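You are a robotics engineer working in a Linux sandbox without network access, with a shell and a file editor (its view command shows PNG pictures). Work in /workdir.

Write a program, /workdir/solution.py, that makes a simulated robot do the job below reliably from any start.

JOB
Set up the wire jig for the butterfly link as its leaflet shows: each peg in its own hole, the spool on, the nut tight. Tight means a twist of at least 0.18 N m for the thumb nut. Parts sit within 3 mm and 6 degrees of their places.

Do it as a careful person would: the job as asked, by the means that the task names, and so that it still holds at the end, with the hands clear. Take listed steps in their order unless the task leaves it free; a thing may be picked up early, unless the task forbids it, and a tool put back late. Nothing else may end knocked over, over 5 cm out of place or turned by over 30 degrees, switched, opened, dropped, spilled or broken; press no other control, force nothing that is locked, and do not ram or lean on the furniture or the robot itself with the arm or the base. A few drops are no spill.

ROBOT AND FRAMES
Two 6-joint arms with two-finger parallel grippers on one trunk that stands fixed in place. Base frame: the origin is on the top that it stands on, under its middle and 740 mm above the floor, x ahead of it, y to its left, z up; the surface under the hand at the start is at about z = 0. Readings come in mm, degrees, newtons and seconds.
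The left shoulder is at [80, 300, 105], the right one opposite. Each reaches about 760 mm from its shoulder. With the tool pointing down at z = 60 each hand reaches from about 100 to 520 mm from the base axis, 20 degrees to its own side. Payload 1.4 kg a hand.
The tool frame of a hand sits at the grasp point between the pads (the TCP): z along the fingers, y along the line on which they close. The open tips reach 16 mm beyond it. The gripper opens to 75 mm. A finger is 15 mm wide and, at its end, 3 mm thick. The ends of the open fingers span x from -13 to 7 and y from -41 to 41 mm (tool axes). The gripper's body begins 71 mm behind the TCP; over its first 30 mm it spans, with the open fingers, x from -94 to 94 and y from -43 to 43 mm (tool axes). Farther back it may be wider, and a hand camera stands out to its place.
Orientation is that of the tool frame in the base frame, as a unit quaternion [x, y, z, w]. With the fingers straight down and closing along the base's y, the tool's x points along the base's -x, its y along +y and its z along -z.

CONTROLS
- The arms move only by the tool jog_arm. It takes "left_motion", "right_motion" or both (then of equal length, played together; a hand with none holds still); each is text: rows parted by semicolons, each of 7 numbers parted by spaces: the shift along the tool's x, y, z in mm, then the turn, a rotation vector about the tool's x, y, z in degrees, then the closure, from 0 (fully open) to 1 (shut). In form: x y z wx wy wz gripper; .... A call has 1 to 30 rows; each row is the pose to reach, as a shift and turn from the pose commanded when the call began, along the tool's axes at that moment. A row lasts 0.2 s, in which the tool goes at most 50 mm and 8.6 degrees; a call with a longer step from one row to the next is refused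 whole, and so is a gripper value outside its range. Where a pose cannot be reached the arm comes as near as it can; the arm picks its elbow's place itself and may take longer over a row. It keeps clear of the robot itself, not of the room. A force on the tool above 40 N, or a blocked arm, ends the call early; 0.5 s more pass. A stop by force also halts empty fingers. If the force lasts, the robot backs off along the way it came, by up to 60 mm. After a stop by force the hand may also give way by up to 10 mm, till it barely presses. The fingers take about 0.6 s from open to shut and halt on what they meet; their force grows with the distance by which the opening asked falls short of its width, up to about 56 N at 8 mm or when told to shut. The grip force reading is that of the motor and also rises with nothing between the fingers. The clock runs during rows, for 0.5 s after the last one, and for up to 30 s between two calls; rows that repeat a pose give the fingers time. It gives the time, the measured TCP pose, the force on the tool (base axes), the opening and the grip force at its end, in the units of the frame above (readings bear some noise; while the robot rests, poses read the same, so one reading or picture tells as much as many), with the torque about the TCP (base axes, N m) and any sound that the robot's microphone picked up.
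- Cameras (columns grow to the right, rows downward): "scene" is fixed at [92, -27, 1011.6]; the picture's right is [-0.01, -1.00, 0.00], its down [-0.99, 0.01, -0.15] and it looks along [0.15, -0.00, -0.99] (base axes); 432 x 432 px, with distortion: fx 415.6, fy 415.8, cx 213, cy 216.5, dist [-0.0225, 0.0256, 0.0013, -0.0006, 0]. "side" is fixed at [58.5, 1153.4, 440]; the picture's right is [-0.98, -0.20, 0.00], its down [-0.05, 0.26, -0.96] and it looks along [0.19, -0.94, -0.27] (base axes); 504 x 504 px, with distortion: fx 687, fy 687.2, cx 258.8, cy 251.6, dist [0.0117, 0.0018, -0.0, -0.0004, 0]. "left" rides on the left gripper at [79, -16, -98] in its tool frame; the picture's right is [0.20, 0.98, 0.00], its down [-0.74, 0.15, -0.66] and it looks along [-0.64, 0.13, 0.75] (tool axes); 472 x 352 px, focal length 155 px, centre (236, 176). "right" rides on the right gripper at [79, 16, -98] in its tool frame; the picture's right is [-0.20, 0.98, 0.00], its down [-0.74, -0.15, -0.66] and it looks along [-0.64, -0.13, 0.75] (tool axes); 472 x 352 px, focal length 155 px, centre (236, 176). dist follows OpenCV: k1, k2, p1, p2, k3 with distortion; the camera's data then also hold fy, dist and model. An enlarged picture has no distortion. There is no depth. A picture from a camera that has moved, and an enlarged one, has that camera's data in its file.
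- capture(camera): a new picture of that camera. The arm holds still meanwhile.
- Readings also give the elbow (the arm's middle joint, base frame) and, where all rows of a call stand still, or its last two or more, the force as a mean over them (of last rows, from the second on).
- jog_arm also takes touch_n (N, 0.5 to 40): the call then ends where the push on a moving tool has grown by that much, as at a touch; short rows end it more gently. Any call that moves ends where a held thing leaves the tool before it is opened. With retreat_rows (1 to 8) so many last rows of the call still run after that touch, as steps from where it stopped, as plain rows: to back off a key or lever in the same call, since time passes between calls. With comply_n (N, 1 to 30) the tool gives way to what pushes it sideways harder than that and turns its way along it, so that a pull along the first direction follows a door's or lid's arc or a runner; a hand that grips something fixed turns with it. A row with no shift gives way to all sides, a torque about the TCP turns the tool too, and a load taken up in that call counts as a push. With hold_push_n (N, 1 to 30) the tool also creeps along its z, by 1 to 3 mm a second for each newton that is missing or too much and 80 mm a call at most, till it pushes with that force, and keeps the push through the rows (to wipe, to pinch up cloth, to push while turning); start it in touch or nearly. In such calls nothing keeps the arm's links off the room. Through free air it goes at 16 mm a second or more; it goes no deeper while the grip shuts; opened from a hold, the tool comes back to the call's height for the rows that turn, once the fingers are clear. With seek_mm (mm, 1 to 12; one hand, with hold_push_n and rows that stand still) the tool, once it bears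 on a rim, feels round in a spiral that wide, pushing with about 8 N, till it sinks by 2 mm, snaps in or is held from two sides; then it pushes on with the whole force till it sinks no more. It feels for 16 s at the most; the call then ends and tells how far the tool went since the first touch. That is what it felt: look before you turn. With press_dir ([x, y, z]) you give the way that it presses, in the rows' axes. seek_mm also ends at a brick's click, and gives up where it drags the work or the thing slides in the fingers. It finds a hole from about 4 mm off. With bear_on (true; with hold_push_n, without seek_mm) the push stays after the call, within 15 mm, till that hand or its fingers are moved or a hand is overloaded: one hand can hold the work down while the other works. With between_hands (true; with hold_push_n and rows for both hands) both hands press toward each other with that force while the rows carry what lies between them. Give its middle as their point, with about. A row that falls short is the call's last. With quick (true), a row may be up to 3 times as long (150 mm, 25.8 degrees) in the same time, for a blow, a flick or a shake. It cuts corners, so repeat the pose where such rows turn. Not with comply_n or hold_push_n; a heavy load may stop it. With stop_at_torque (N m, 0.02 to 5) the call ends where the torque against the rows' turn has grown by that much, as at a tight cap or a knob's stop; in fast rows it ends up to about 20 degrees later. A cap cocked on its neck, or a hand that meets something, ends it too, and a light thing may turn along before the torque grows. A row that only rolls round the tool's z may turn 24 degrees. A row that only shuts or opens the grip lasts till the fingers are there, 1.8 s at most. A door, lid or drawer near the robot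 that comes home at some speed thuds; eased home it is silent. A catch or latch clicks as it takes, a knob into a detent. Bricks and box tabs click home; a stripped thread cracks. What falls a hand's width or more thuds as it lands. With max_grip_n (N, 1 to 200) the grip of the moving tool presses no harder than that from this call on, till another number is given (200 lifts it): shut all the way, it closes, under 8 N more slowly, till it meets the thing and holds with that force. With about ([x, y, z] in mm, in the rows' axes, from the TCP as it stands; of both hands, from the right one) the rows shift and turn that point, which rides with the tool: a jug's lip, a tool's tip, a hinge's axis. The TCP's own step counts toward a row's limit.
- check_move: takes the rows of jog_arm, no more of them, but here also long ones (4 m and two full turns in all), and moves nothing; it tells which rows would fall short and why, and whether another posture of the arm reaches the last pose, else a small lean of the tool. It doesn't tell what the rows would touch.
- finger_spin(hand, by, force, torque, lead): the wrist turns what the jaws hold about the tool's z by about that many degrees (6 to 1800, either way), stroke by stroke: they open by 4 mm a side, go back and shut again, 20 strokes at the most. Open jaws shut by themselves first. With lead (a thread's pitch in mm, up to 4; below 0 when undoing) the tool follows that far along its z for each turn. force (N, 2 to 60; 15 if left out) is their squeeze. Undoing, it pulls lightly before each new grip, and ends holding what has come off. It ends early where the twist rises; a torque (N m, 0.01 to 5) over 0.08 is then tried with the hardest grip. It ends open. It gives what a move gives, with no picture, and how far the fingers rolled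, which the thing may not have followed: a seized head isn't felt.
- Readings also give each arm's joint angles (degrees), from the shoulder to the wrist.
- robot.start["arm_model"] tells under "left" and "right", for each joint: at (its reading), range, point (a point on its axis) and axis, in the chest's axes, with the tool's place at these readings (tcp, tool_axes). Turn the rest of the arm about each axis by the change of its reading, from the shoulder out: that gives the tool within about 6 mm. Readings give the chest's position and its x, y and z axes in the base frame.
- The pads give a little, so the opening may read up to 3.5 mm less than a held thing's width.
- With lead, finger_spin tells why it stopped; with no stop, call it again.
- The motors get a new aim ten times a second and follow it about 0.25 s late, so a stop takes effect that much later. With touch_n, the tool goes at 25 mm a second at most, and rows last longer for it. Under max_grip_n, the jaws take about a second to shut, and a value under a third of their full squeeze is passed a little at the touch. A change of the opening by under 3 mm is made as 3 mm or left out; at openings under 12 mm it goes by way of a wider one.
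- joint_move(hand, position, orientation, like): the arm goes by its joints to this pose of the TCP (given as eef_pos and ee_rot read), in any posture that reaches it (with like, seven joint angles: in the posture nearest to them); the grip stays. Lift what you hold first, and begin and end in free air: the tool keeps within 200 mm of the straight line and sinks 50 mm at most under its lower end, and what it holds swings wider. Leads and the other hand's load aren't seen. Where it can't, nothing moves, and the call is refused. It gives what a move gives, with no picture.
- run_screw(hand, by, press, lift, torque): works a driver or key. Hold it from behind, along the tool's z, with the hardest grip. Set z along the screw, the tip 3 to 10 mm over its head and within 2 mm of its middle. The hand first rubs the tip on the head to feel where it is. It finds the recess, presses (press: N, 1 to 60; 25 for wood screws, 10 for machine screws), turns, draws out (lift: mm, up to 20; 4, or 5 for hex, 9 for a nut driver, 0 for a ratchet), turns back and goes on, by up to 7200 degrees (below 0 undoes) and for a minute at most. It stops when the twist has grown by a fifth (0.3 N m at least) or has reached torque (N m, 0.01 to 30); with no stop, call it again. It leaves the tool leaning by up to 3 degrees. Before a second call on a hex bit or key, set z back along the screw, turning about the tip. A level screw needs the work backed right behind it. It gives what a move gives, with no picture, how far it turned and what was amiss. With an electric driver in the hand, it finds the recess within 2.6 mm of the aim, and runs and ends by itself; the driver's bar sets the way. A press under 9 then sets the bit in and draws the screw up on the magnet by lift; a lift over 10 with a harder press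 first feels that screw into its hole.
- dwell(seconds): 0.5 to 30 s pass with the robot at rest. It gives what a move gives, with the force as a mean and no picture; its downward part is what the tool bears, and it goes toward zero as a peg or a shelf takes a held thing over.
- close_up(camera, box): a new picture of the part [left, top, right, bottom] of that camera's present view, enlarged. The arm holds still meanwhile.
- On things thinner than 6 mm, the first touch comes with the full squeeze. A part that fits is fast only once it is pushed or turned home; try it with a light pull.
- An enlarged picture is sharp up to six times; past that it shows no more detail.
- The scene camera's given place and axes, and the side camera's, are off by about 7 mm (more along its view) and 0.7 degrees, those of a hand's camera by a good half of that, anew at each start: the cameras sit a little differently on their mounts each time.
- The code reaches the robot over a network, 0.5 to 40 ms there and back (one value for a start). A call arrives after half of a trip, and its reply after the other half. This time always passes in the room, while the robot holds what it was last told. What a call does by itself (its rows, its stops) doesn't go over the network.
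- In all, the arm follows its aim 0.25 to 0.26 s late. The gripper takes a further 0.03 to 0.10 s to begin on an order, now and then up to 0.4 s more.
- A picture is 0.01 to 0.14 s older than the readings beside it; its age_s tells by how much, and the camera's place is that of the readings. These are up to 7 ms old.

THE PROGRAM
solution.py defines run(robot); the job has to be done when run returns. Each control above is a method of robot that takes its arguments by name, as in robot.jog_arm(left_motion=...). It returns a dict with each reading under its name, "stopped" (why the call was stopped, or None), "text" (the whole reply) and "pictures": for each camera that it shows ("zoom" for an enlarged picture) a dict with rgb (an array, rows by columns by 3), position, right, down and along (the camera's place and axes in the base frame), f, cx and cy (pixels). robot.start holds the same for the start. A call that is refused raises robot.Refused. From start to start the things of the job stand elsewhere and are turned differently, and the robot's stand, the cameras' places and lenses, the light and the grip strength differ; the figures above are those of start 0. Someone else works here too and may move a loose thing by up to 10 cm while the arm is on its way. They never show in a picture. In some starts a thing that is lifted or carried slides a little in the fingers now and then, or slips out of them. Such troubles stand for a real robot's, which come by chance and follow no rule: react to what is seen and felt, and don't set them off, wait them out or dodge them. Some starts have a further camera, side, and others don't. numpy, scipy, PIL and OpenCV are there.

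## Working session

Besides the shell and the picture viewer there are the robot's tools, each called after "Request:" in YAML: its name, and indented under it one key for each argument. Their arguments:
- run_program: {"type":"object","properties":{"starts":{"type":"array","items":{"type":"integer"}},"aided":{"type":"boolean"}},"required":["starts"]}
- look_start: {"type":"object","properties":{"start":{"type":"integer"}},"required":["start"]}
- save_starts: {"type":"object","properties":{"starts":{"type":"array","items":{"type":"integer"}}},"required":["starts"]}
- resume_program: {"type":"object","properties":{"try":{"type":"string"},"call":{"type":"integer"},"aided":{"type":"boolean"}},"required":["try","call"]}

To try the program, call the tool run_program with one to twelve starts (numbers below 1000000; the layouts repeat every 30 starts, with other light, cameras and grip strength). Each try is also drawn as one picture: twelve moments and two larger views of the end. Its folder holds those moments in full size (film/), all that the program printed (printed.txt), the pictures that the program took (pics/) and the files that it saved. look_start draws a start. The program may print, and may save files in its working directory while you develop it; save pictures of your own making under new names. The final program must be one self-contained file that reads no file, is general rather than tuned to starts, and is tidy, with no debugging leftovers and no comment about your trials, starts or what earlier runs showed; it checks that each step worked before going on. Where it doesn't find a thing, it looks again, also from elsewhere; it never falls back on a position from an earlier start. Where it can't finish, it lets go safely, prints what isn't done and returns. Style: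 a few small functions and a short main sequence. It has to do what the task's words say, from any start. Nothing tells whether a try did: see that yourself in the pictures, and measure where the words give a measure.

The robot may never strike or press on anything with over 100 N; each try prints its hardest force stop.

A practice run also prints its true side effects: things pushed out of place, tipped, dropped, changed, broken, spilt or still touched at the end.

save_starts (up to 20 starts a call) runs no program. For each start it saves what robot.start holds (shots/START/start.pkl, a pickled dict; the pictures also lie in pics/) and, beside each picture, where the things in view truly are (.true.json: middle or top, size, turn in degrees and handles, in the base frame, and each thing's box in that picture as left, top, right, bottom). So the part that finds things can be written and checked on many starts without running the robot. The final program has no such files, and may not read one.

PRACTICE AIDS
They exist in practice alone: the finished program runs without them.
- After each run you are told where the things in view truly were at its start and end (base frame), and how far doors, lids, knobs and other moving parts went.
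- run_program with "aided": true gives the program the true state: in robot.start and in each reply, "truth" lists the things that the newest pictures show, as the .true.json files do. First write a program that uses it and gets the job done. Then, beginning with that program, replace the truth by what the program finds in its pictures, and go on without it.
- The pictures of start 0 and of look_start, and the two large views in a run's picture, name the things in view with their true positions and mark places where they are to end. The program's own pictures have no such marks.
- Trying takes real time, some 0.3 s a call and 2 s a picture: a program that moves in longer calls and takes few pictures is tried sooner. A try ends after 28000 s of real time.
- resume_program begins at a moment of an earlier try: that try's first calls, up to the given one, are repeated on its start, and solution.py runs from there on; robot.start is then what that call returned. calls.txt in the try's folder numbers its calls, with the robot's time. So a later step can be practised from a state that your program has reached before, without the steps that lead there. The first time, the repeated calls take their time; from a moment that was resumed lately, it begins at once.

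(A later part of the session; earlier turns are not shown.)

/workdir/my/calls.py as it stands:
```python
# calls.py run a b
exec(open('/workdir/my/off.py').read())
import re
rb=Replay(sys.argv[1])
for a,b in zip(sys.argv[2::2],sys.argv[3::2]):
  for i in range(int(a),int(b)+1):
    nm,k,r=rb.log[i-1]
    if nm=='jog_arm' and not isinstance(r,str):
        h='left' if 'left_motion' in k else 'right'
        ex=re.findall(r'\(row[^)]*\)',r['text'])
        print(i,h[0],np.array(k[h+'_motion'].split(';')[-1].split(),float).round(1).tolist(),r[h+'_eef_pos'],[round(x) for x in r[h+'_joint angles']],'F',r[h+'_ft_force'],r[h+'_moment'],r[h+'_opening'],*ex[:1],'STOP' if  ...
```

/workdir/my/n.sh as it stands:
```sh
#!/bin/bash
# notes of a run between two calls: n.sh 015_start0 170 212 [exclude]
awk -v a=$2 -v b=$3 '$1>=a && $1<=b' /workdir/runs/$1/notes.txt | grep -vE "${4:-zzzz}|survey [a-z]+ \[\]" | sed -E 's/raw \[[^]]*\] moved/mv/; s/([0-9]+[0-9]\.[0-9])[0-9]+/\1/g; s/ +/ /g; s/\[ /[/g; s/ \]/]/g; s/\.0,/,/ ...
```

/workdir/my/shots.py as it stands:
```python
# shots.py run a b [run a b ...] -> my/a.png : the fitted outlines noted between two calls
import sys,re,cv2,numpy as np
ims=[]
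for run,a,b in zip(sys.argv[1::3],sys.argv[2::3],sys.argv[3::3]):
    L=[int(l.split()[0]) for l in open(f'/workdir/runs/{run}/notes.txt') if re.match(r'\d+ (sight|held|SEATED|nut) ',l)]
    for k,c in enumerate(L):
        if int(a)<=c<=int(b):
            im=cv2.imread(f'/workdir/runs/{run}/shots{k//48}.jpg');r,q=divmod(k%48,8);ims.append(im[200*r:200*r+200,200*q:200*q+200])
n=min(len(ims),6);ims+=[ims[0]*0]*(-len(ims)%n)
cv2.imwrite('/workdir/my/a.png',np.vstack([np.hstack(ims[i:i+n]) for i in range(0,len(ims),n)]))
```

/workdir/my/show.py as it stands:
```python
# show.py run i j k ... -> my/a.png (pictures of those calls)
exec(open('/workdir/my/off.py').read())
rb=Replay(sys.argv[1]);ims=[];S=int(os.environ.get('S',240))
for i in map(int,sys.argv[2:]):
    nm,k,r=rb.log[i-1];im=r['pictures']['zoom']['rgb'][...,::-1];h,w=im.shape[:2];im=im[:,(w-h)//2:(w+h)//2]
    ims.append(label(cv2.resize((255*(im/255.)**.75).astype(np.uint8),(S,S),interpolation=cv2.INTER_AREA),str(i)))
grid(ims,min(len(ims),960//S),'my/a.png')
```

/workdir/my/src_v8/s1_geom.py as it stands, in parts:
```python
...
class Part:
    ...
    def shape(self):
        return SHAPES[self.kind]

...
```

Request:
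run_program:
  starts: [57,56,34,94]

```text
start 57: the program ran to its end; ended at 1164 s after 844 calls; force stops 0; side effects: none; picture: runs/029_start57/film.png
truly, at the start (base frame, mm): small blue peg middle [166.0, 57.0, 15.0], turned 171.0 degrees; small blue peg middle [228.0, -12.0, 25.0], turned 66.0 degrees; small blue peg middle [437.0, 103.0, 25.0], turned 142.0 degrees; small blue peg middle [218.0, 52.0, 25.0], turned 125.0 degrees; medium red peg middle [400.0, 173.0, 25.0], turned -159.0 degrees; medium red peg middle [365.0, -106.0, 10.0], turned -13.0 degrees; large yellow peg middle [232.0, -121.0, 15.0], turned -110.0 degrees; large yellow peg middle [472.0, -11.0, 25.0], turned -137.0 degrees; copper wire spool middle [452.0, 244.0, 25.0], turned 154.0 degrees; brake collar middle [429.0, 407.0, 15.0], turned 75.0 degrees; thumb nut middle [205.0, 394.0, 7.0], turned 6.0 degrees; teal t-shirt middle [342.0, -365.0, 36.0], its own corners (two of the hem, then the upper outer ends) [[345.0, -444.0, 5.0], [339.0, -372.0, 5.0], [442.0, -318.0, 5.0], [264.0, -418.0, 5.0]], the middle of its top edge [367.0, -281.0, 9.0], 20% lying open; white basket middle [352.0, -368.0, 43.0], turned -1.0 degrees; wire jig middle [307.0, 185.0, 46.0], turned -91.0 degrees; green project board middle [357.0, 177.0, 13.0], turned -91.0 degrees; wire jig leaflet middle [628.0, 181.0, 133.0], turned -92.0 degrees
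truly, at the end (base frame, mm): small blue peg middle [306.0, 153.0, 32.0], turned -159.0 degrees; small blue peg middle [289.0, 207.0, 32.0], turned 113.0 degrees; small blue peg middle [287.0, 99.0, 32.0], turned 143.0 degrees; small blue peg middle [342.0, 152.0, 32.0], turned 156.0 degrees; medium red peg middle [270.0, 171.0, 32.0], turned -81.0 degrees; medium red peg middle [270.0, 135.0, 32.0], turned 72.0 degrees; large yellow peg middle [325.0, 188.0, 32.0], turned -81.0 degrees; large yellow peg middle [323.0, 117.0, 32.0], turned -107.0 degrees; copper wire spool middle [308.0, 258.0, 43.0], turned 95.0 degrees; brake collar middle [307.0, 258.0, 62.0], turned -17.0 degrees; thumb nut middle [308.0, 258.0, 74.0], turned 2.0 degrees; teal t-shirt middle [342.0, -365.0, 36.0], its own corners (two of the hem, then the upper outer ends) [[345.0, -444.0, 5.0], [339.0, -372.0, 5.0], [442.0, -318.0, 5.0], [264.0, -418.0, 5.0]], the middle of its top edge [367.0, -281.0, 9.0], 20% lying open; white basket middle [352.0, -368.0, 43.0], turned -1.0 degrees; wire jig middle [307.0, 185.0, 46.0], turned -91.0 degrees; green project board middle [357.0, 177.0, 13.0], turned -91.0 degrees
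spool: the spool is not where it was

start 56: the program ran to its end; ended at 1412 s after 976 calls; force stops 0; side effects: none; picture: runs/029_start56/film.png
truly, at the start (base frame, mm): small blue peg middle [405.0, -363.0, 15.0], turned 141.0 degrees; small blue peg middle [159.0, -89.0, 7.0], turned 67.0 degrees; small blue peg middle [425.0, -18.0, 25.0], turned 93.0 degrees; small blue peg middle [185.0, -137.0, 15.0], turned -38.0 degrees; medium red peg middle [460.0, -99.0, 25.0], turned 69.0 degrees; medium red peg middle [458.0, -337.0, 15.0], turned -120.0 degrees; large yellow peg middle [293.0, -406.0, 13.0], turned -48.0 degrees; large yellow peg middle [469.0, -146.0, 25.0], turned 95.0 degrees; copper wire spool middle [382.0, 81.0, 25.0], turned -44.0 degrees; brake collar middle [227.0, 134.0, 15.0], turned -136.0 degrees; thumb nut middle [143.0, 113.0, 17.0], turned 52.0 degrees; short brown ring cone middle [563.0, 291.0, 28.0], turned -76.0 degrees; short beige ring cone middle [536.0, 398.0, 28.0], turned -76.0 degrees; tall brown ring cone middle [581.0, 342.0, 40.0], turned -76.0 degrees; green project board middle [333.0, -91.0, 13.0], turned -76.0 degrees; wire jig middle [282.0, -95.0, 46.0], turned -76.0 degrees
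truly, at the end (base frame, mm): small blue peg middle [325.0, -118.0, 32.0], turned -132.0 degrees; small blue peg middle [285.0, -183.0, 32.0], turned 35.0 degrees; small blue peg middle [260.0, -77.0, 32.0], turned 107.0 degrees; small blue peg middle [290.0, -126.0, 32.0], turned -38.0 degrees; medium red peg middle [251.0, -116.0, 32.0], turned 38.0 degrees; medium red peg middle [259.0, -151.0, 32.0], turned 153.0 degrees; large yellow peg middle [316.0, -157.0, 32.0], turned 109.0 degrees; large yellow peg middle [299.0, -86.0, 32.0], turned 125.0 degrees; copper wire spool middle [266.0, -24.0, 43.0], turned 0.0 degrees; brake collar middle [267.0, -24.0, 62.0], turned -91.0 degrees; thumb nut middle [266.0, -23.0, 74.0], turned 86.0 degrees; green project board middle [333.0, -90.0, 13.0], turned -76.0 degrees; wire jig middle [283.0, -94.0, 46.0], turned -77.0 degrees; teal t-shirt middle [459.0, -618.0, 36.0], its own corners (two of the hem, then the upper outer ends) [[482.0, -693.0, 5.0], [457.0, -625.0, 5.0], [543.0, -546.0, 5.0], [397.0, -689.0, 5.0]], the middle of its top edge [461.0, -531.0, 9.0], 20% lying open; white basket middle [469.0, -618.0, 43.0], turned 14.0 degrees; short beige ring cone middle [536.0, 398.0, 28.0], turned -76.0 degrees
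blue: stopped in row 5 (left hand): the held thing left the tool; the commanded pose is now the measured one
nut: stopped in row 5 (left hand): the held thing left the tool; the commanded pose is now the measured one

start 34: the program ran to its end; ended at 2189 s after 1332 calls; force stops 1, the hardest at 40 N; side effects: none; picture: runs/029_start34/film.png
truly, at the start (base frame, mm): small blue peg middle [248.0, -244.0, 15.0], turned 172.0 degrees; small blue peg middle [256.0, -166.0, 25.0], turned 123.0 degrees; small blue peg middle [366.0, -14.0, 25.0], turned 24.0 degrees; small blue peg middle [126.0, -71.0, 15.0], turned -1.0 degrees; medium red peg middle [404.0, -44.0, 25.0], turned 51.0 degrees; medium red peg middle [509.0, -86.0, 25.0], turned 17.0 degrees; large yellow peg middle [293.0, -282.0, 15.0], turned 107.0 degrees; large yellow peg middle [260.0, 148.0, 25.0], turned -121.0 degrees; copper wire spool middle [228.0, 221.0, 25.0], turned -16.0 degrees; brake collar middle [140.0, 244.0, 13.0], turned 153.0 degrees; thumb nut middle [65.0, 112.0, 17.0], turned -27.0 degrees; short brown ring cone middle [309.0, 451.0, 28.0], turned -50.0 degrees; wire jig leaflet middle [486.0, 171.0, 133.0], turned -50.0 degrees; tall brown ring cone middle [303.0, 505.0, 40.0], turned -50.0 degrees; teal t-shirt middle [612.0, -412.0, 36.0], its own corners (two of the hem, then the upper outer ends) [[666.0, -470.0, 5.0], [614.0, -419.0, 5.0], [656.0, -311.0, 5.0], [588.0, -503.0, 5.0]], the middle of its top edge [576.0, -333.0, 9.0], 20% lying open; white basket middle [621.0, -408.0, 43.0], turned 40.0 degrees
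truly, at the end (base frame, mm): small blue peg middle [246.0, -44.0, 32.0], turned -152.0 degrees; small blue peg middle [273.0, -21.0, 32.0], turned 144.0 degrees; small blue peg middle [267.0, -97.0, 32.0], turned 24.0 degrees; small blue peg middle [197.0, -14.0, 32.0], turned -139.0 degrees; medium red peg middle [207.0, -53.0, 32.0], turned 156.0 degrees; medium red peg middle [230.0, -81.0, 32.0], turned 127.0 degrees; large yellow peg middle [283.0, -60.0, 32.0], turned 166.0 degrees; large yellow peg middle [236.0, -5.0, 32.0], turned -140.0 degrees; copper wire spool middle [178.0, 36.0, 43.0], turned 59.0 degrees; brake collar middle [130.0, 254.0, 5.0], turned 147.0 degrees; thumb nut middle [65.0, 112.0, 17.0], turned -27.0 degrees; short brown ring cone middle [309.0, 451.0, 28.0], turned -50.0 degrees; tall brown ring cone middle [303.0, 505.0, 40.0], turned -50.0 degrees; wire jig leaflet middle [486.0, 171.0, 133.0], turned -50.0 degrees
blue: stopped in row 1 (right hand): the force on the tool passed its limit at 40 N (the readings are from after the stop); the commanded pose is now the measured one
red: the red is not where it was
collar: the collar is not in the fingers
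collar: the collar is not in the fingers
collar: no way to take the collar
collar: no way to take the collar
collar: no way to take the collar
collar: no way to take the collar
collar: no way to take the collar
collar: no way to take the collar
collar: no way to take the collar
collar: no way to take the collar
collar: no way to take the collar
collar: no way to take the collar
collar: no way to take the collar
collar: no way to take the collar
collar: no way to take the collar
Stopped: the collar could not be fitted.
Not fitted: collar, nut

start 94: the program ran to its end; ended at 1875 s after 1104 calls; force stops 0; side effects: none; picture: runs/029_start94/film.png
truly, at the start (base frame, mm): small blue peg middle [248.0, -244.0, 15.0], turned 172.0 degrees; small blue peg middle [256.0, -166.0, 25.0], turned 123.0 degrees; small blue peg middle [366.0, -14.0, 25.0], turned 24.0 degrees; small blue peg middle [126.0, -71.0, 15.0], turned -1.0 degrees; medium red peg middle [404.0, -44.0, 25.0], turned 51.0 degrees; medium red peg middle [509.0, -86.0, 25.0], turned 17.0 degrees; large yellow peg middle [293.0, -282.0, 15.0], turned 107.0 degrees; large yellow peg middle [260.0, 148.0, 25.0], turned -121.0 degrees; copper wire spool middle [228.0, 221.0, 25.0], turned -16.0 degrees; brake collar middle [140.0, 244.0, 13.0], turned 153.0 degrees; thumb nut middle [65.0, 112.0, 17.0], turned -27.0 degrees; short brown ring cone middle [309.0, 451.0, 28.0], turned -50.0 degrees; wire jig leaflet middle [486.0, 171.0, 133.0], turned -50.0 degrees; tall brown ring cone middle [303.0, 505.0, 40.0], turned -50.0 degrees; teal t-shirt middle [612.0, -412.0, 36.0], its own corners (two of the hem, then the upper outer ends) [[666.0, -470.0, 5.0], [614.0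, -419.0, 5.0], [656.0, -311.0, 5.0], [588.0, -503.0, 5.0]], the middle of its top edge [576.0, -333.0, 9.0], 20% lying open; white basket middle [621.0, -408.0, 43.0], turned 40.0 degrees
truly, at the end (base frame, mm): small blue peg middle [246.0, -44.0, 32.0], turned -143.0 degrees; small blue peg middle [197.0, -14.0, 32.0], turned 145.0 degrees; small blue peg middle [266.0, -97.0, 32.0], turned 24.0 degrees; small blue peg middle [274.0, -21.0, 32.0], turned -18.0 degrees; medium red peg middle [207.0, -53.0, 32.0], turned 157.0 degrees; medium red peg middle [229.0, -81.0, 32.0], turned -59.0 degrees; large yellow peg middle [282.0, -60.0, 32.0], turned 153.0 degrees; large yellow peg middle [237.0, -5.0, 32.0], turned -136.0 degrees; copper wire spool middle [179.0, 36.0, 43.0], turned 57.0 degrees; brake collar middle [133.0, 257.0, 5.0], turned 126.0 degrees; thumb nut middle [65.0, 112.0, 17.0], turned -27.0 degrees; short brown ring cone middle [309.0, 451.0, 28.0], turned -50.0 degrees; tall brown ring cone middle [303.0, 505.0, 40.0], turned -50.0 degrees; wire jig leaflet middle [486.0, 171.0, 133.0], turned -50.0 degrees
collar: the collar is not in the fingers
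collar: the collar is not in the fingers
collar: no way to take the collar
collar: no way to take the collar
collar: no way to take the collar
collar: no way to take the collar
collar: no way to take the collar
collar: no way to take the collar
collar: no way to take the collar
collar: no way to take the collar
collar: no way to take the collar
collar: no way to take the collar
collar: no way to take the collar
collar: no way to take the collar
collar: no way to take the collar
Stopped: the collar could not be fitted.
Not fitted: collar, nut
```

```bash
cd /workdir; cp -r src my/src_v8; n=$(grep "TROUBLE.*40 N\|TROUBLE.*force" runs/029_start34/notes.txt | head -1 | cut -d' ' -f1); my/n.sh 029_start34 $((n-25)) $n 'still|survey' | cut -c1-200 | tail -8; python3 my/calls.py 029_start34 $((n-6)) $((n+1)) | cut -c1-220; for r in 029_start34 029_start94; do a=$(grep "plan collar" runs/$r/notes.txt | head -1 | cut -d' ' -f1); echo == $r $a; my/n.sh $r $a $((a+110)) 'down|jig|still|survey nut|SEATED' | cut -c1-180 | head -26; done
```

```text
137 jig 31 [-0.3 1.01 1.18 0 0.07 -0.02]
138 SEATED blue [0.38 -0.07 0.28] 0.27 1.71
138 plan blue [-23.1 -108.7 20.] 0 right cost 0.71 0.05 hold [0.5 0 12.] [-0 0 -1.] open 26.8 [71.9 3.92 112.6 63.7 88.4 1.17]
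141 sight blue [-25.2 -109.0 20.] raw 19.4 moved [-2.11 -0.35 0.] tilt 0.03 turned 0.03 score 1.71
144 sight blue [-24.3 -109.1 19.7] raw 21.4 moved [0.98 -0.1 -0.24] tilt 0.07 turned 0.09 score 1.78
146 sight blue [-24.9 -109.5 19.6] raw 20.7 moved [-0.64 -0.4 -0.17] tilt 0.08 turned 0.05 score 1.68
149 closing [0.14 0.41 -0.83] [-0 -0 -1.]
150 TROUBLE stopped in row 1 (right hand): the force on the tool passed its limit at 40 N (the readings are from after the stop); the commanded pose is now the measured o
145 r [0.7, -0.2, 20.8, -0.2, 0.1, 0.3, 0.6] [129.1, -70.4, 32.9] [72, 7, 0, 119, 54, 88, 1] F [-0.3, 0.0, 0.3] [-0.04, 0.01, -0.01] 27.0 
147 r [0.8, 1.4, -0.1, 0.0, 0.0, 0.0, 0.6] [127.8, -70.5, 32.1] [72, 7, 0, 119, 54, 88, 1] F [0.5, 1.2, 0.6] [-0.02, 0.02, 0.01] 27.0 
148 r [0.4, 0.6, -0.7, 0.0, 0.0, 0.0, 0.6] [127.9, -70.7, 32.2] [72, 6, 0, 119, 54, 88, 1] F [1.4, -0.4, -0.2] [0.04, -0.01, 0.0] 27.0 
149 r [0.2, 0.7, -0.6, 0.0, 0.0, 0.0, 0.6] [127.3, -70.7, 32.2] [72, 6, 0, 119, 54, 88, 1] F [0.7, 1.0, 0.5] [0.01, 0.0, -0.01] 27.0 
150 r [0.0, 0.0, 0.0, 0.0, 0.0, 0.0, 1.0] [127.0, -70.8, 32.4] [72, 6, 0, 119, 54, 89, 1] F [-0.3, -0.5, -1.0] [-0.02, 0.0, -0.01] 12.6 STOP
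151 r [-0.1, -0.1, -30.0, 0.0, 0.0, 0.0, 1.0] [128.1, -70.3, 61.0] [72, 5, 0, 114, 61, 89, 1] F [-0.3, 0.0, -0.9] [0.0, -0.04, -0.04] 13.0 
== 029_start34 669
669 plan collar [-256.2 103.7 13.] 42 right cost 33.9 9.71 hold [0.5 2.29 24.7] [0 0.98 -0.21] open 18.3 [65.8 54.1 47.1 60.6 57.6 30.9]
679 sight collar [-262.2 103.6 13.] raw 17.0 moved [-6.07 -0.15 -0.] tilt 42.0 turned 0.62 score 1.04
679 plan collar [-262.2 103.6 13.] 42 right cost 31.9 8.97 hold [0.5 -0 27.] [-0 1 0.] open 17.0 [62.6 48.9 64.2 43.0 45.7 31.6]
682 sight collar [-264.8 104.3 13.5] raw 11.8 moved [-2.61 0.72 0.5] tilt 46.1 turned 4.30 score 1.13
686 sight collar [-265.0 102.2 12.2] raw 18.7 moved [-0.2 -2.05 -1.28] tilt 42.2 turned 4.35 score 0.89
696 sight collar [-264.3 102.5 11.9] raw 14.9 moved [0.71 0.33 -0.3] tilt 48.2 turned 8.18 score 0.90
703 sight collar [-264.9 102.4 12.1] raw 14.1 moved [-0.56 -0.1 0.24] tilt 42.2 turned 7.84 score 0.88
714 sight collar [-268.5 100.0 12.9] raw 11.0 moved [-3.58 -2.48 0.8] tilt 26.3 turned 15.9 score 1.15
720 closing [-0.2 -2.53 0.17] [-0.01 1 0.03]
721 TROUBLE the collar is not in the fingers
746 survey collar [([-267,104,9.0],20,1.14),([22,6,43.0],90,0.56),([75,-12,43.0],90,0.45),([-14,-28,43.0],90,0.47)]
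756 plan collar [-266.7 104.0 9.] 20 right cost 40.2 7.22 hold [-4.46 0 15.0] [0.76 0.03 -0.65] open 39.0 [69.2 57.2 43.7 69.2 60 113.9]
769 sight collar [-269.6 100.6 9.5] raw 13.9 moved [-2.88 -3.42 0.5] tilt 20.5 turned 1.69 score 1.86
773 sight collar [-271.3 98.1 9.59] raw 12.0 moved [-1.77 -2.44 0.09] tilt 20.6 turned 0.38 score 2.01
778 sight collar [-271.5 98.4 9.54] raw 10.6 moved [-0.13 0.22 -0.05] tilt 20.1 turned 0.56 score 2.04
== 029_start94 496
496 plan collar [-255.7 103.3 13.5] 44 left cost 32.4 8.27 hold [0.5 -2.29 24.7] [-0 -0.98 -0.21] open 18.3 [54.1 3.98 123.5 84.0 84.6 -85.5]
505 sight collar [-266.2 104.4 13.] raw 15.2 moved [-10.4 1.07 -0.5] tilt 41.2 turned 3.60 score 1.49
505 plan collar [-266.2 104.4 13.] 41 right cost 32.7 9.70 hold [0.5 -0 27.] [0 1 0.] open 17.0 [62.7 49.6 63.4 42.7 44.9 31.9]
518 sight collar [-263.5 103.1 13.5] raw 17.0 moved [2.74 -1.27 0.5] tilt 44.2 turned 2.99 score 0.89
523 sight collar [-264.3 102.0 13.4] raw 14.1 moved [-0.83 -1.12 -0.05] tilt 41.7 turned 2.62 score 0.96
533 sight collar [-264.4 100.6 12.5] raw 13.1 moved [-0.14 -1.4 -0.89] tilt 48.3 turned 8.96 score 1.04
540 sight collar [-265.7 100.7 13.4] raw 13.1 moved [-1.29 0.1 0.89] tilt 43.5 turned 7.04 score 0.85
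552 sight collar [-269.1 98.1 14.2] raw 11.4 moved [-3.4 -2.62 0.83] tilt 26.9 turned 16.6 score 1.15
558 closing [-0.02 -2.39 -0.14] [-0.01 1 0.01]
559 TROUBLE the collar is not in the fingers
583 survey collar [([-266,103,10.0],24,1.04),([22,6,43.0],90,0.52),([0,-28,43.0],90,0.26),([39,-29,43.0],90,0.47)]
590 plan collar [-266.0 103.4 10.] 24 left cost 53.4 20.4 hold [-3.82 -0 16.7] [0.73 0.25 -0.63] open 40.0 [17.4 0.49 131.1 76.7 82.3 6.67]
601 sight collar [-275.3 101.2 8.5] raw 8.86 moved [-9.34 -2.23 -1.5] tilt 17.7 turned 6.00 score 1.53
601 plan collar [-275.3 101.2 8.5] 18 left cost 47.2 14.2 hold [-3.68 0 15.6] [0.63 0.25 -0.74] open 40.0 [22.8 -5.72 134.3 75.4 85.5 11.9]
604 sight collar [-275.6 103.1 9.] raw 9.41 moved [-0.28 1.91 0.5] tilt 20.2 turned 2.51 score 1.60
```

```bash
cd /workdir && S=330 python3 my/show.py 029_start34 682 696 703 714 2>&1 | tail -2; cp my/a.png my/b.png; python3 my/shots.py 029_start34 670 800 029_start94 500 625; python3 -c "
import cv2,numpy as np
a,b=cv2.imread('my/a.png'),cv2.imread('my/b.png');b=cv2.resize(b,(a.shape[1],int(b.shape[0]*a.shape[1]/b.shape[1])));cv2.imwrite('my/a.png',np.vstack([b,a]))"; my/n.sh 029_start34 779 800 'down|jig|still|survey|SEATED' | cut -c1-180;  my/n.sh 029_start94 605 640 'down|jig|still|survey|SEATED' | cut -c1-180
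```

```text
785 sight collar [-270.7 98.7 9.63] raw 9.43 moved [0.74 0.38 0.09] tilt 20.1 turned 0.19 score 2.04
787 sight collar [-270.6 98.6 9.67] raw 9.93 moved [0.14 -0.11 0.04] tilt 20.1 turned 0.07 score 2.05
788 closing [0 0.71 -0.17] [0.75 0.03 -0.66]
789 TROUBLE the collar is not in the fingers
608 sight collar [-275.3 102.7 8.92] raw 9.55 moved [0.35 -0.39 -0.08] tilt 20.5 turned 0.49 score 1.59
610 sight collar [-275.1 102.5 8.9] raw 9.88 moved [0.17 -0.14 -0.02] tilt 20.7 turned 0.71 score 1.70
617 sight collar [-275 102.1 8.82] raw 9.58 moved [0.14 -0.4 -0.08] tilt 20.6 turned 0.41 score 1.67
618 TOUCH [0.12 0.58 -3.65] [2.54 4.78 9.1] 0.40
620 sight collar [-275.0 101.7 8.73] raw 9.07 moved [-0.04 -0.4 -0.09] tilt 20.7 turned 0.32 score 1.68
621 TOUCH [0.24 0.39 -3.53] [2.39 3.34 9.] 0.40
622 closing [-1.82 0.15 3.21] [0.64 0.24 -0.73]
623 TROUBLE the collar is not in the fingers
```

View /workdir/my/a.png

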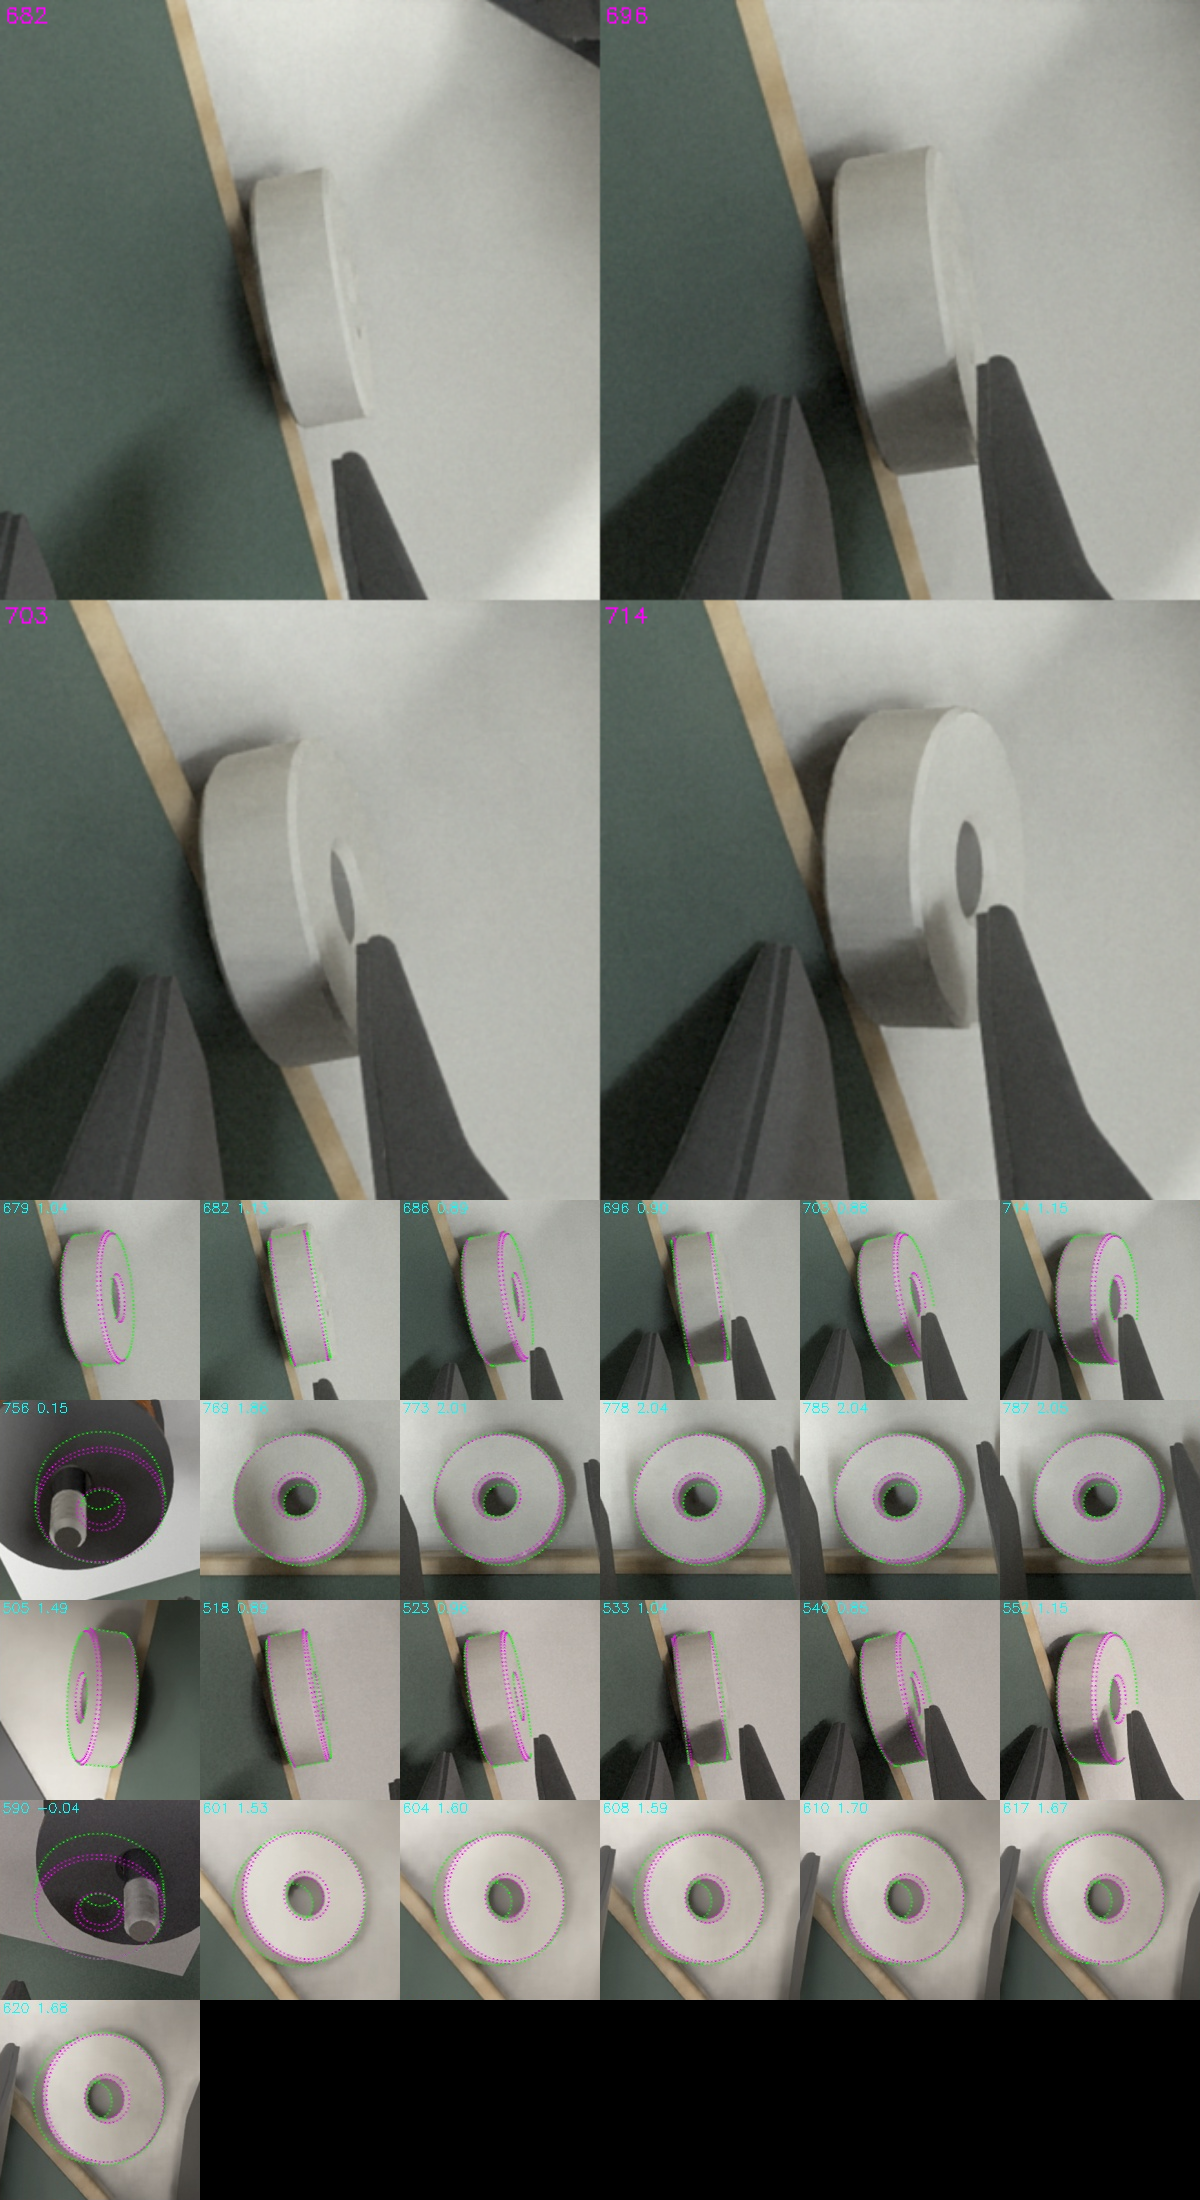

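```bash
cd /workdir && ls && wc -l src/*.py && cat my/build.sh my/res.sh && cat src/s6_grasp.py
```

```text
__pycache__
my
pics
runs
shots
solution.py
src
start0
   92 src/s0_head.py
  129 src/s1_geom.py
  199 src/s2_view.py
  206 src/s2b_parts.py
   56 src/s2c_survey.py
  216 src/s3_arm.py
  128 src/s4_plan.py
  152 src/s5_cell.py
  282 src/s6_grasp.py
  374 src/s7_act.py
 1834 total
#!/bin/bash
cd /workdir; cat src/s*.py "$@" my/devlog.py > solution.py; python3 -m py_compile solution.py
#!/bin/bash
# res.sh run call nfitted
cat > /tmp/res.py <<E
def run(robot):
    cell = thaw(robot, '$1', $2)
    cell.parts = [p for p in cell.parts if not p.fitted] + SEATS[:$3]
    for seat in unfilled(cell):
        persist(cell, seat)
    look_around(cell); note('DONE', len(unfilled(cell)))
E
/workdir/my/build.sh /tmp/res.py
# ---------------------------------------------------------------- choosing how to hold a part

@dataclass
class Stance:
    """A way for an arm to have a part between its fingers."""
    cost: float
    arm: Arm = None
    hold: np.ndarray = None
    pose: np.ndarray = None
    opening: float = OPEN
    way: np.ndarray = None
    ready: np.ndarray = None


def cheapest(stances):
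    return min(stances, key=lambda stance: stance.cost, default=Stance(np.inf))


def body_hold(kind, pitch):
    """The part in the tool frame, held by its body with the fingers pitched against its axis."""
    return Part(kind, shift(PADS) @ turn("y", pitch - 180))


def stem_hold(kind, pitch):
    """The part in the tool frame, held by its stem: from the side at a pitch of -90, from below at -180."""
    shape = SHAPES[kind]
    off_body = 1.1 if shape.bore else np.interp(pitch, [-150, -90], [3.8, 2.4])
    past_corner = [np.interp(pitch, [-180, -135, -90], [-6, 0, 3.5]), 0, shape.half + off_body]
    return Part(kind, shift([7, 0, TIP]) @ turn("y", pitch - 180) @ shift(past_corner))


def face_hold(kind, lean):
    """A disc in the tool frame, held near its rim by its faces: squarely at a lean of 90 either way."""
    shape = SHAPES[kind]
    bite = min(8, shape.radius - shape.stem_radius - .5)
    return Part(kind, shift([PADS[0], 0, TIP - bite / 2]) @ turn("x", lean) @ shift([0, np.sign(lean) * (shape.radius - bite / 2), 0]))


def by_faces(hold):
    return abs(hold.axis[1]) > .7


def by_stem(hold):
    return (hold.centre - PADS) @ hold.axis > hold.shape.half + 2


def within_reach(hold):
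    """The points of the part's surface that do not lie beyond the fingertips."""
    points = apply(hold.pose, hold.shape.surface())
    return points[points[:, 2] < max(TIP, points[:, 2].min() + 4)] if by_faces(hold) else points


def width(hold):
    return 2 * hold.shape.stem_radius if by_stem(hold) else np.ptp(within_reach(hold)[:, 1])


def looseness(hold):
    """A cost for fingers that touch the part near their edges, or not opposite each other."""
    points = within_reach(hold)
    touched = [points[across > across.max() - .3] for across in (points[:, 1], -points[:, 1])]
    first, second = (np.linspace(patch, patch.mean(0), 3).reshape(-1, 3) for patch in touched)
    bites = [np.minimum.reduce([TIP - z, 7 - x, x - finger_back(z)]) for x, _, z in (first.T, second.T)]
    askew = norm(unit(first[:, None] - second)[..., ::2], axis=2)
    return (np.exp(2.5 - np.minimum.outer(*bites)) + (askew / .25) ** 4).min()


def strain(arm, *postures):
    """A cost for postures near a joint's end, with the elbow stretched or folded, or with the wrist rolled."""
    return sum(.12 * max(0, 14 - arm.slack(joints)) + max(0, .05 * (58 - joints[2]), .25 * (joints[2] - 144)) + .003 * abs(joints[5])
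               for joints in postures)


def crowding(arm, part, pose, opening):
    """A cost for how near the hand, with its fingers about the part, comes to other things."""
    hand = hand_spheres(opening, arm.side)
    gaps = room_distance(arm.cell, apply(pose, hand[:, :3]), [part]) - hand[:, 3]
    return .15 * np.exp(-gaps / 2.5).sum() + np.exp(2.7 - gaps.min())


def way_up(pose):
    """The steepest way up between the fingers."""
    return unit(UP - pose[:3, 1] * pose[2, 1])


def eased(arm, part, hold, pose):
    """The cost of having the fingers about the part, with the opening and the slight shift that suit the room best."""
    options, fixed = [], by_stem(hold) or hold is arm.held
    offsets = [(0, 0)] if fixed else [(0, 0), (2, 0), (4, 0), (2, 3.5 * np.sign(pose[2, 0]))]
    for play, (rise, aside) in itertools.product([8] if by_stem(hold) and part.shape.bore else [13, 8], offsets):
        moved, opening = shift(rise * way_up(pose) + aside * pose[:3, 0]) @ pose, width(hold) + play
        cost = crowding(arm, part, moved, opening) + .1 * (rise ** 2 + aside ** 2 + 13 - play)
        if cost < 30 and not fixed:
            cost += looseness(Part(part.kind, inv(moved) @ part.pose))
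        options.append((cost, moved, opening))
        if not .5 < cost < 1e5:
            break
    return min(options, key=lambda option: option[0])


def hand_view(arm, pose):
    """The view that the hand's camera would have at that pose."""
    return View(arm.cell.robot.start["pictures"][arm.name], pose @ arm.lens, arm)


def holes_in_sight(arm, pose, seat):
    """How many of the jig's holes show past the fingers, the pegs and the part, as that comes down to its seat."""
    above = shift((entry_height(seat) + 7) * UP)
    view = hand_view(arm, above @ pose)
    view.opening = 2 * seat.shape.radius
    sights = HOLES + (view.eye - HOLES) * np.linspace(0, .6, 20)[:, None, None]
    screens = [Part(seat.kind, above @ seat.pose)] + [part for part in arm.cell.parts if part.fitted]
    return (view.shows(HOLES) & np.all([part.distance(sights) > 3 for part in screens], axis=(0, 1))).sum()


def blindness(arm, pose, part):
    """A cost for what the camera would miss of the part and, at a seat, of the jig's holes."""
    points, steps = apply(part.pose, part.shape.surface()[::7]), np.arange(0, 90, 5)[:, None]
    sights = points + unit(apply(pose, arm.lens[:3, 3]) - points) * steps[..., None]
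    inside = room_distance(arm.cell, sights.reshape(-1, 3), [part]).reshape(len(steps), -1) < np.minimum(.3 * steps, 4 * (not part.fitted))
    hidden = (inside.any(0) & ~inside[0]).mean()
    return 12 * hidden + .5 * max(0, 18 - holes_in_sight(arm, pose, part)) if part.fitted else 30 * hidden


def elbow_room(arm, joints, hand, part):
    """How far the arm keeps from the room and from the other arm, when that is parked."""
    other = arm.cell.other(arm)
    parked = other.spheres(other.parked, hand_spheres(OPEN, other.side)[::3])
    return min(clearance(arm, joints, hand, [part]), gap_between(arm.spheres(joints, hand), parked) - 25)


def stance_at(arm, part, cost, pose, opening, back=40., limit=30.):
    """The stance with the tool at that pose, coming from above. The arm's troubles add to its cost."""
    hand, way = hand_spheres(opening, arm.side), way_up(pose)
    joints = arm.solve(pose) if cost < limit else None
    ready = None if joints is None else arm.solve(shift(back * way) @ pose, joints)
    if ready is None:
        return Stance(np.inf)
    room = min(elbow_room(arm, ready, hand, part) - 3, elbow_room(arm, joints, hand[hand[:, 2] < -70], part), self_room(arm, joints, hand))
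    if np.exp(1 - room / 3) > limit:
        return Stance(np.inf)
    failed = sum(norm(unscrew(inv(pose) @ other)) < 35 for other in arm.cell.failures)
    cost += strain(arm, joints, ready) + blindness(arm, pose, part) + np.exp(1 - room / 3) + 4 * abs(pose[2, 1]) + 3 * failed ** 2
    return Stance(cost, arm, Part(part.kind, inv(pose) @ part.pose), pose, opening, way, ready)


def best_stance(arm, part, hold, back=40.):
    """The best way for the arm to hold the part so."""
    poses = [part.pose @ turn("z", angle) @ inv(hold.pose) for angle in range(0, 360, 15)]
    return cheapest(stance_at(arm, part, *eased(arm, part, hold, pose), back) for pose in poses if pose[2, 2] < -.6)


def any_stance(arm, part):
    """The best way to lift a part out of a tight place, however askew it then lies in the fingers."""
    def grip(heading, lean_x, lean_y, aside, depth):
        pose = screw([*part.centre, lean_x, lean_y, 0]) @ tool_pose(0 * UP, heading) @ shift([aside, 0, depth] - PADS)
        across = apply(inv(pose) @ part.pose, part.shape.surface())[:, 1]
        pose, opening = pose @ shift([0, (across.min() + across.max()) / 2, 0]), np.round(np.ptp(across)) + 9
        hold = Part(part.kind, inv(pose) @ part.pose)
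        return crowding(arm, part, pose, opening) + looseness(hold) + 5 * hold.axis[1] ** 2, pose, opening

    def badness(values):
        option = grip(*values)
        return min(stance_at(arm, part, *option, limit=1e5).cost, 1e6 + option[0])

    ranges = [[(first, first + 90), (-40, 40), (-40, 40), (-5, 5), (-5, 8)] for first in range(0, 360, 90)]
    found = [differential_evolution(badness, bounds, popsize=8, maxiter=30, tol=0, polish=False, seed=0).x for bounds in ranges]
    return cheapest(stance_at(arm, part, *grip(*values)) for values in found)


def entry_height(seat):
    """How far above its seat a part begins to enter the hole or to pass over the stud."""
    shape = seat.shape
    return STUD_TOP - seat.centre[2] + shape.half + shape.stem if shape.bore else shape.stem


def seat_stance(arm, seat, hold):
    return best_stance(arm, seat, hold, entry_height(seat) + (14 if seat.shape.bore else 28))


def body_pitches(kind):
    return [0] if kind == "nut" else [0, 10, -10, 20, -20, 30, -30, 40]


def best_hold(arm, seat):
    """The cost of fitting a part with this arm if it may hold it as it likes, and that hold."""
    holds = [(.06 * abs(pitch), body_hold(seat.kind, pitch)) for pitch in body_pitches(seat.kind)[:6]]
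    return min(((cost + seat_stance(arm, seat, hold).cost, hold) for cost, hold in holds), key=lambda option: option[0])


def holds_for(part):
    """Holds that lead on, the best first: (cost, hold, whether the part can go straight to its seat)."""
    kind, pitches = part.kind, body_pitches(None)
    holds = [(.06 * abs(pitch), body_hold(kind, pitch), True) for pitch in body_pitches(kind)]
    if part.shape.stem and part.tilt > (130 if part.shape.bore else 75):
        holds += [(8 + (.3 if part.shape.bore else .05) * abs(pitch + part.tilt), stem_hold(kind, pitch), False) for pitch in range(-90, -181 - 30 * (kind != "nut"), -15)]
    if part.shape.bore or part.tilt > 20:
        middles = {0 if part.tilt < 110 else 180: 16, 90: 22, -90: 22} if part.shape.bore else {90: 16, -90: 16}
        holds += [(cost + .06 * abs(pitch), body_hold(kind, middle + pitch), False) for middle, cost in middles.items() for pitch in pitches]
    if kind in ("collar", "nut") and 25 < part.tilt < 155:
        holds += [(23 + .1 * abs(lean), face_hold(kind, side + lean), False) for side in (90, -90) for lean in (0, 12, -12)]
    return sorted(holds, key=lambda hold: hold[0])


def plan_grasp(cell, parts, seat):
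    """The part that is easiest to bring to the seat, and the stance in which to take it."""
    best, onward = (np.inf, None, None), {}
    options = [(*hold, part) for part in parts for hold in holds_for(part)]
    for (cost, hold, direct, part), arm in itertools.product(sorted(options, key=lambda option: option[0]), cell.arms):
        key = arm, by_stem(hold) or hold.pose.tobytes()
        if cost < best[0] and key not in onward and (direct or by_stem(hold)):
            onward[key] = seat_stance(arm, seat, hold).cost if direct else min(best_hold(cell.other(arm), seat)[0], 6)
        cost += onward.get(key, np.inf) if direct or by_stem(hold) else 0
        if cost < best[0]:
            stance = best_stance(arm, part, hold)
            best = min(best, (cost + stance.cost, part, stance), key=lambda option: option[0])
    for part, arm in itertools.product(parts, cell.arms):
        if best[0] > 37:
            stance = any_stance(arm, part)
            best = min(best, (33 + stance.cost, part, stance), key=lambda option: option[0])
    if best[1] is None:
        cell.attempt = parts[0].pose
        raise Trouble(f"no way to take the {seat.kind}")
    note('plan', seat.kind, best[1].centre, round(best[1].tilt), best[2].arm.name, 'cost', best[0], best[2].cost, 'hold', best[2].hold.centre, best[2].hold.axis, 'open', best[2].opening, best[2].ready)  #dbg
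    return best[1:]


def plan_rest(arm):
    """A free place on the board to lay the held part: how it is put there, how it comes to rest, and the stance."""
    cell, kind, around = arm.cell, arm.held.kind, directions(30, 90)[-12:]
    places = np.array([[x, y, BOARD[1, 2]] for x in range(-215, 240, 15) for y in range(-55, 160, 15)], float)
    free = [place for place in places if room_distance(cell, place + 6 * UP + np.vstack([r * around for r in (0, 12, 24, 38)])).min() > 5]
    free = sorted(free, key=lambda place: norm(place) + abs(norm(place - arm.foot) - 330))[:40:4]
    for tilt in (0, 15, 30, 180, 165, 150, 45, 135) if arm.held.shape.bore else (90, 0, 180, 60, 120):
        options, rest_tilt = [], 180 * (tilt > 90) if arm.held.shape.bore or tilt % 180 == 0 else 90
        next_hold = stem_hold(kind, -rest_tilt) if rest_tilt and arm.held.shape.stem else body_hold(kind, rest_tilt)
        for place, heading in itertools.product(free, range(0, 360 if tilt % 180 else 1, 30)):
            put, rest = (resting(kind, (turn("z", heading) @ turn("y", angle))[:3, 2], place + 100 * UP, -UP) for angle in (tilt, rest_tilt))
            stance = best_stance(arm, put, arm.held, 30)
            if stance.cost < 15:
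                again = cheapest(best_stance(other, rest, next_hold) for other in cell.arms)
                options.append((stance.cost + again.cost, put, rest, stance))
                if options[-1][0] < 4 + .3 * len(options):
                    break
        if options:
            return min(options, key=lambda option: option[0])[1:]
    raise Trouble(f"nowhere to lay the {kind}")


def plan_meeting(giver, seat):
    """Postures in which the other arm can take, by its body, the part that the giver holds by its stem."""
    cell, taker = giver.cell, giver.cell.other(giver)
    hold = best_hold(taker, seat)[1]
    hold.pose = shift([0, 0, 1.5 * (hold.shape.bore > 0)]) @ hold.pose
    opening, best = width(hold) + 14, (Stance(np.inf), None, None)

    def postures(arm, held, place, hand):
        for angle in range(0, 360, 20):
            pose = place @ turn("z", angle) @ inv(held.pose)
            joints = arm.solve(pose, margin=8.) if pose[2, 2] < .35 else None
            ready = None if joints is None else arm.solve(pose @ shift([0, 0, -45]), joints)
            if ready is not None and min(clearance(arm, posture, hand) for posture in (joints, ready)) > 20:
                centres, radii = arm.spheres(joints, hand[hand[:, 2] < -20])
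                yield pose, joints, ready, (centres, radii)

    for (x, z), dip, swing in itertools.product(((290, 130), (240, 170), (330, 200)), (45, 25, 65, 5), (0, 25, -25)):
        centre = apply(cell.base, [x, 0, z])
        place = tool_pose(centre, heading_from(taker, centre) + swing * taker.side - 20 * taker.side, 90 - dip) @ turn("y", 180)
        gives = list(postures(giver, giver.held, place, hand_spheres(giver.opening, giver.side)))
        takes = postures(taker, hold, place, hand_spheres(opening + 25, taker.side)) if gives else []
        for (_, given, _, giver_spheres), (pose, joints, ready, spheres) in itertools.product(gives, takes):
            gap = gap_between(giver_spheres, spheres)
            cost = strain(giver, given) + strain(taker, joints, ready) + 5 * np.exp(-gap / 12)
            if gap > 8 and cost < best[0].cost:
                best = Stance(cost, taker, hold, pose, opening, -pose[:3, 2], ready), given, gap
        if best[0].cost < 1.2:
            break
    if best[1] is None:
        raise Trouble("the hands cannot meet")
    note('meeting', best[0].cost, best[2], best[0].pose[:3, 3], best[0].way, best[0].ready, best[1])  #dbg
    return best[:2]
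```

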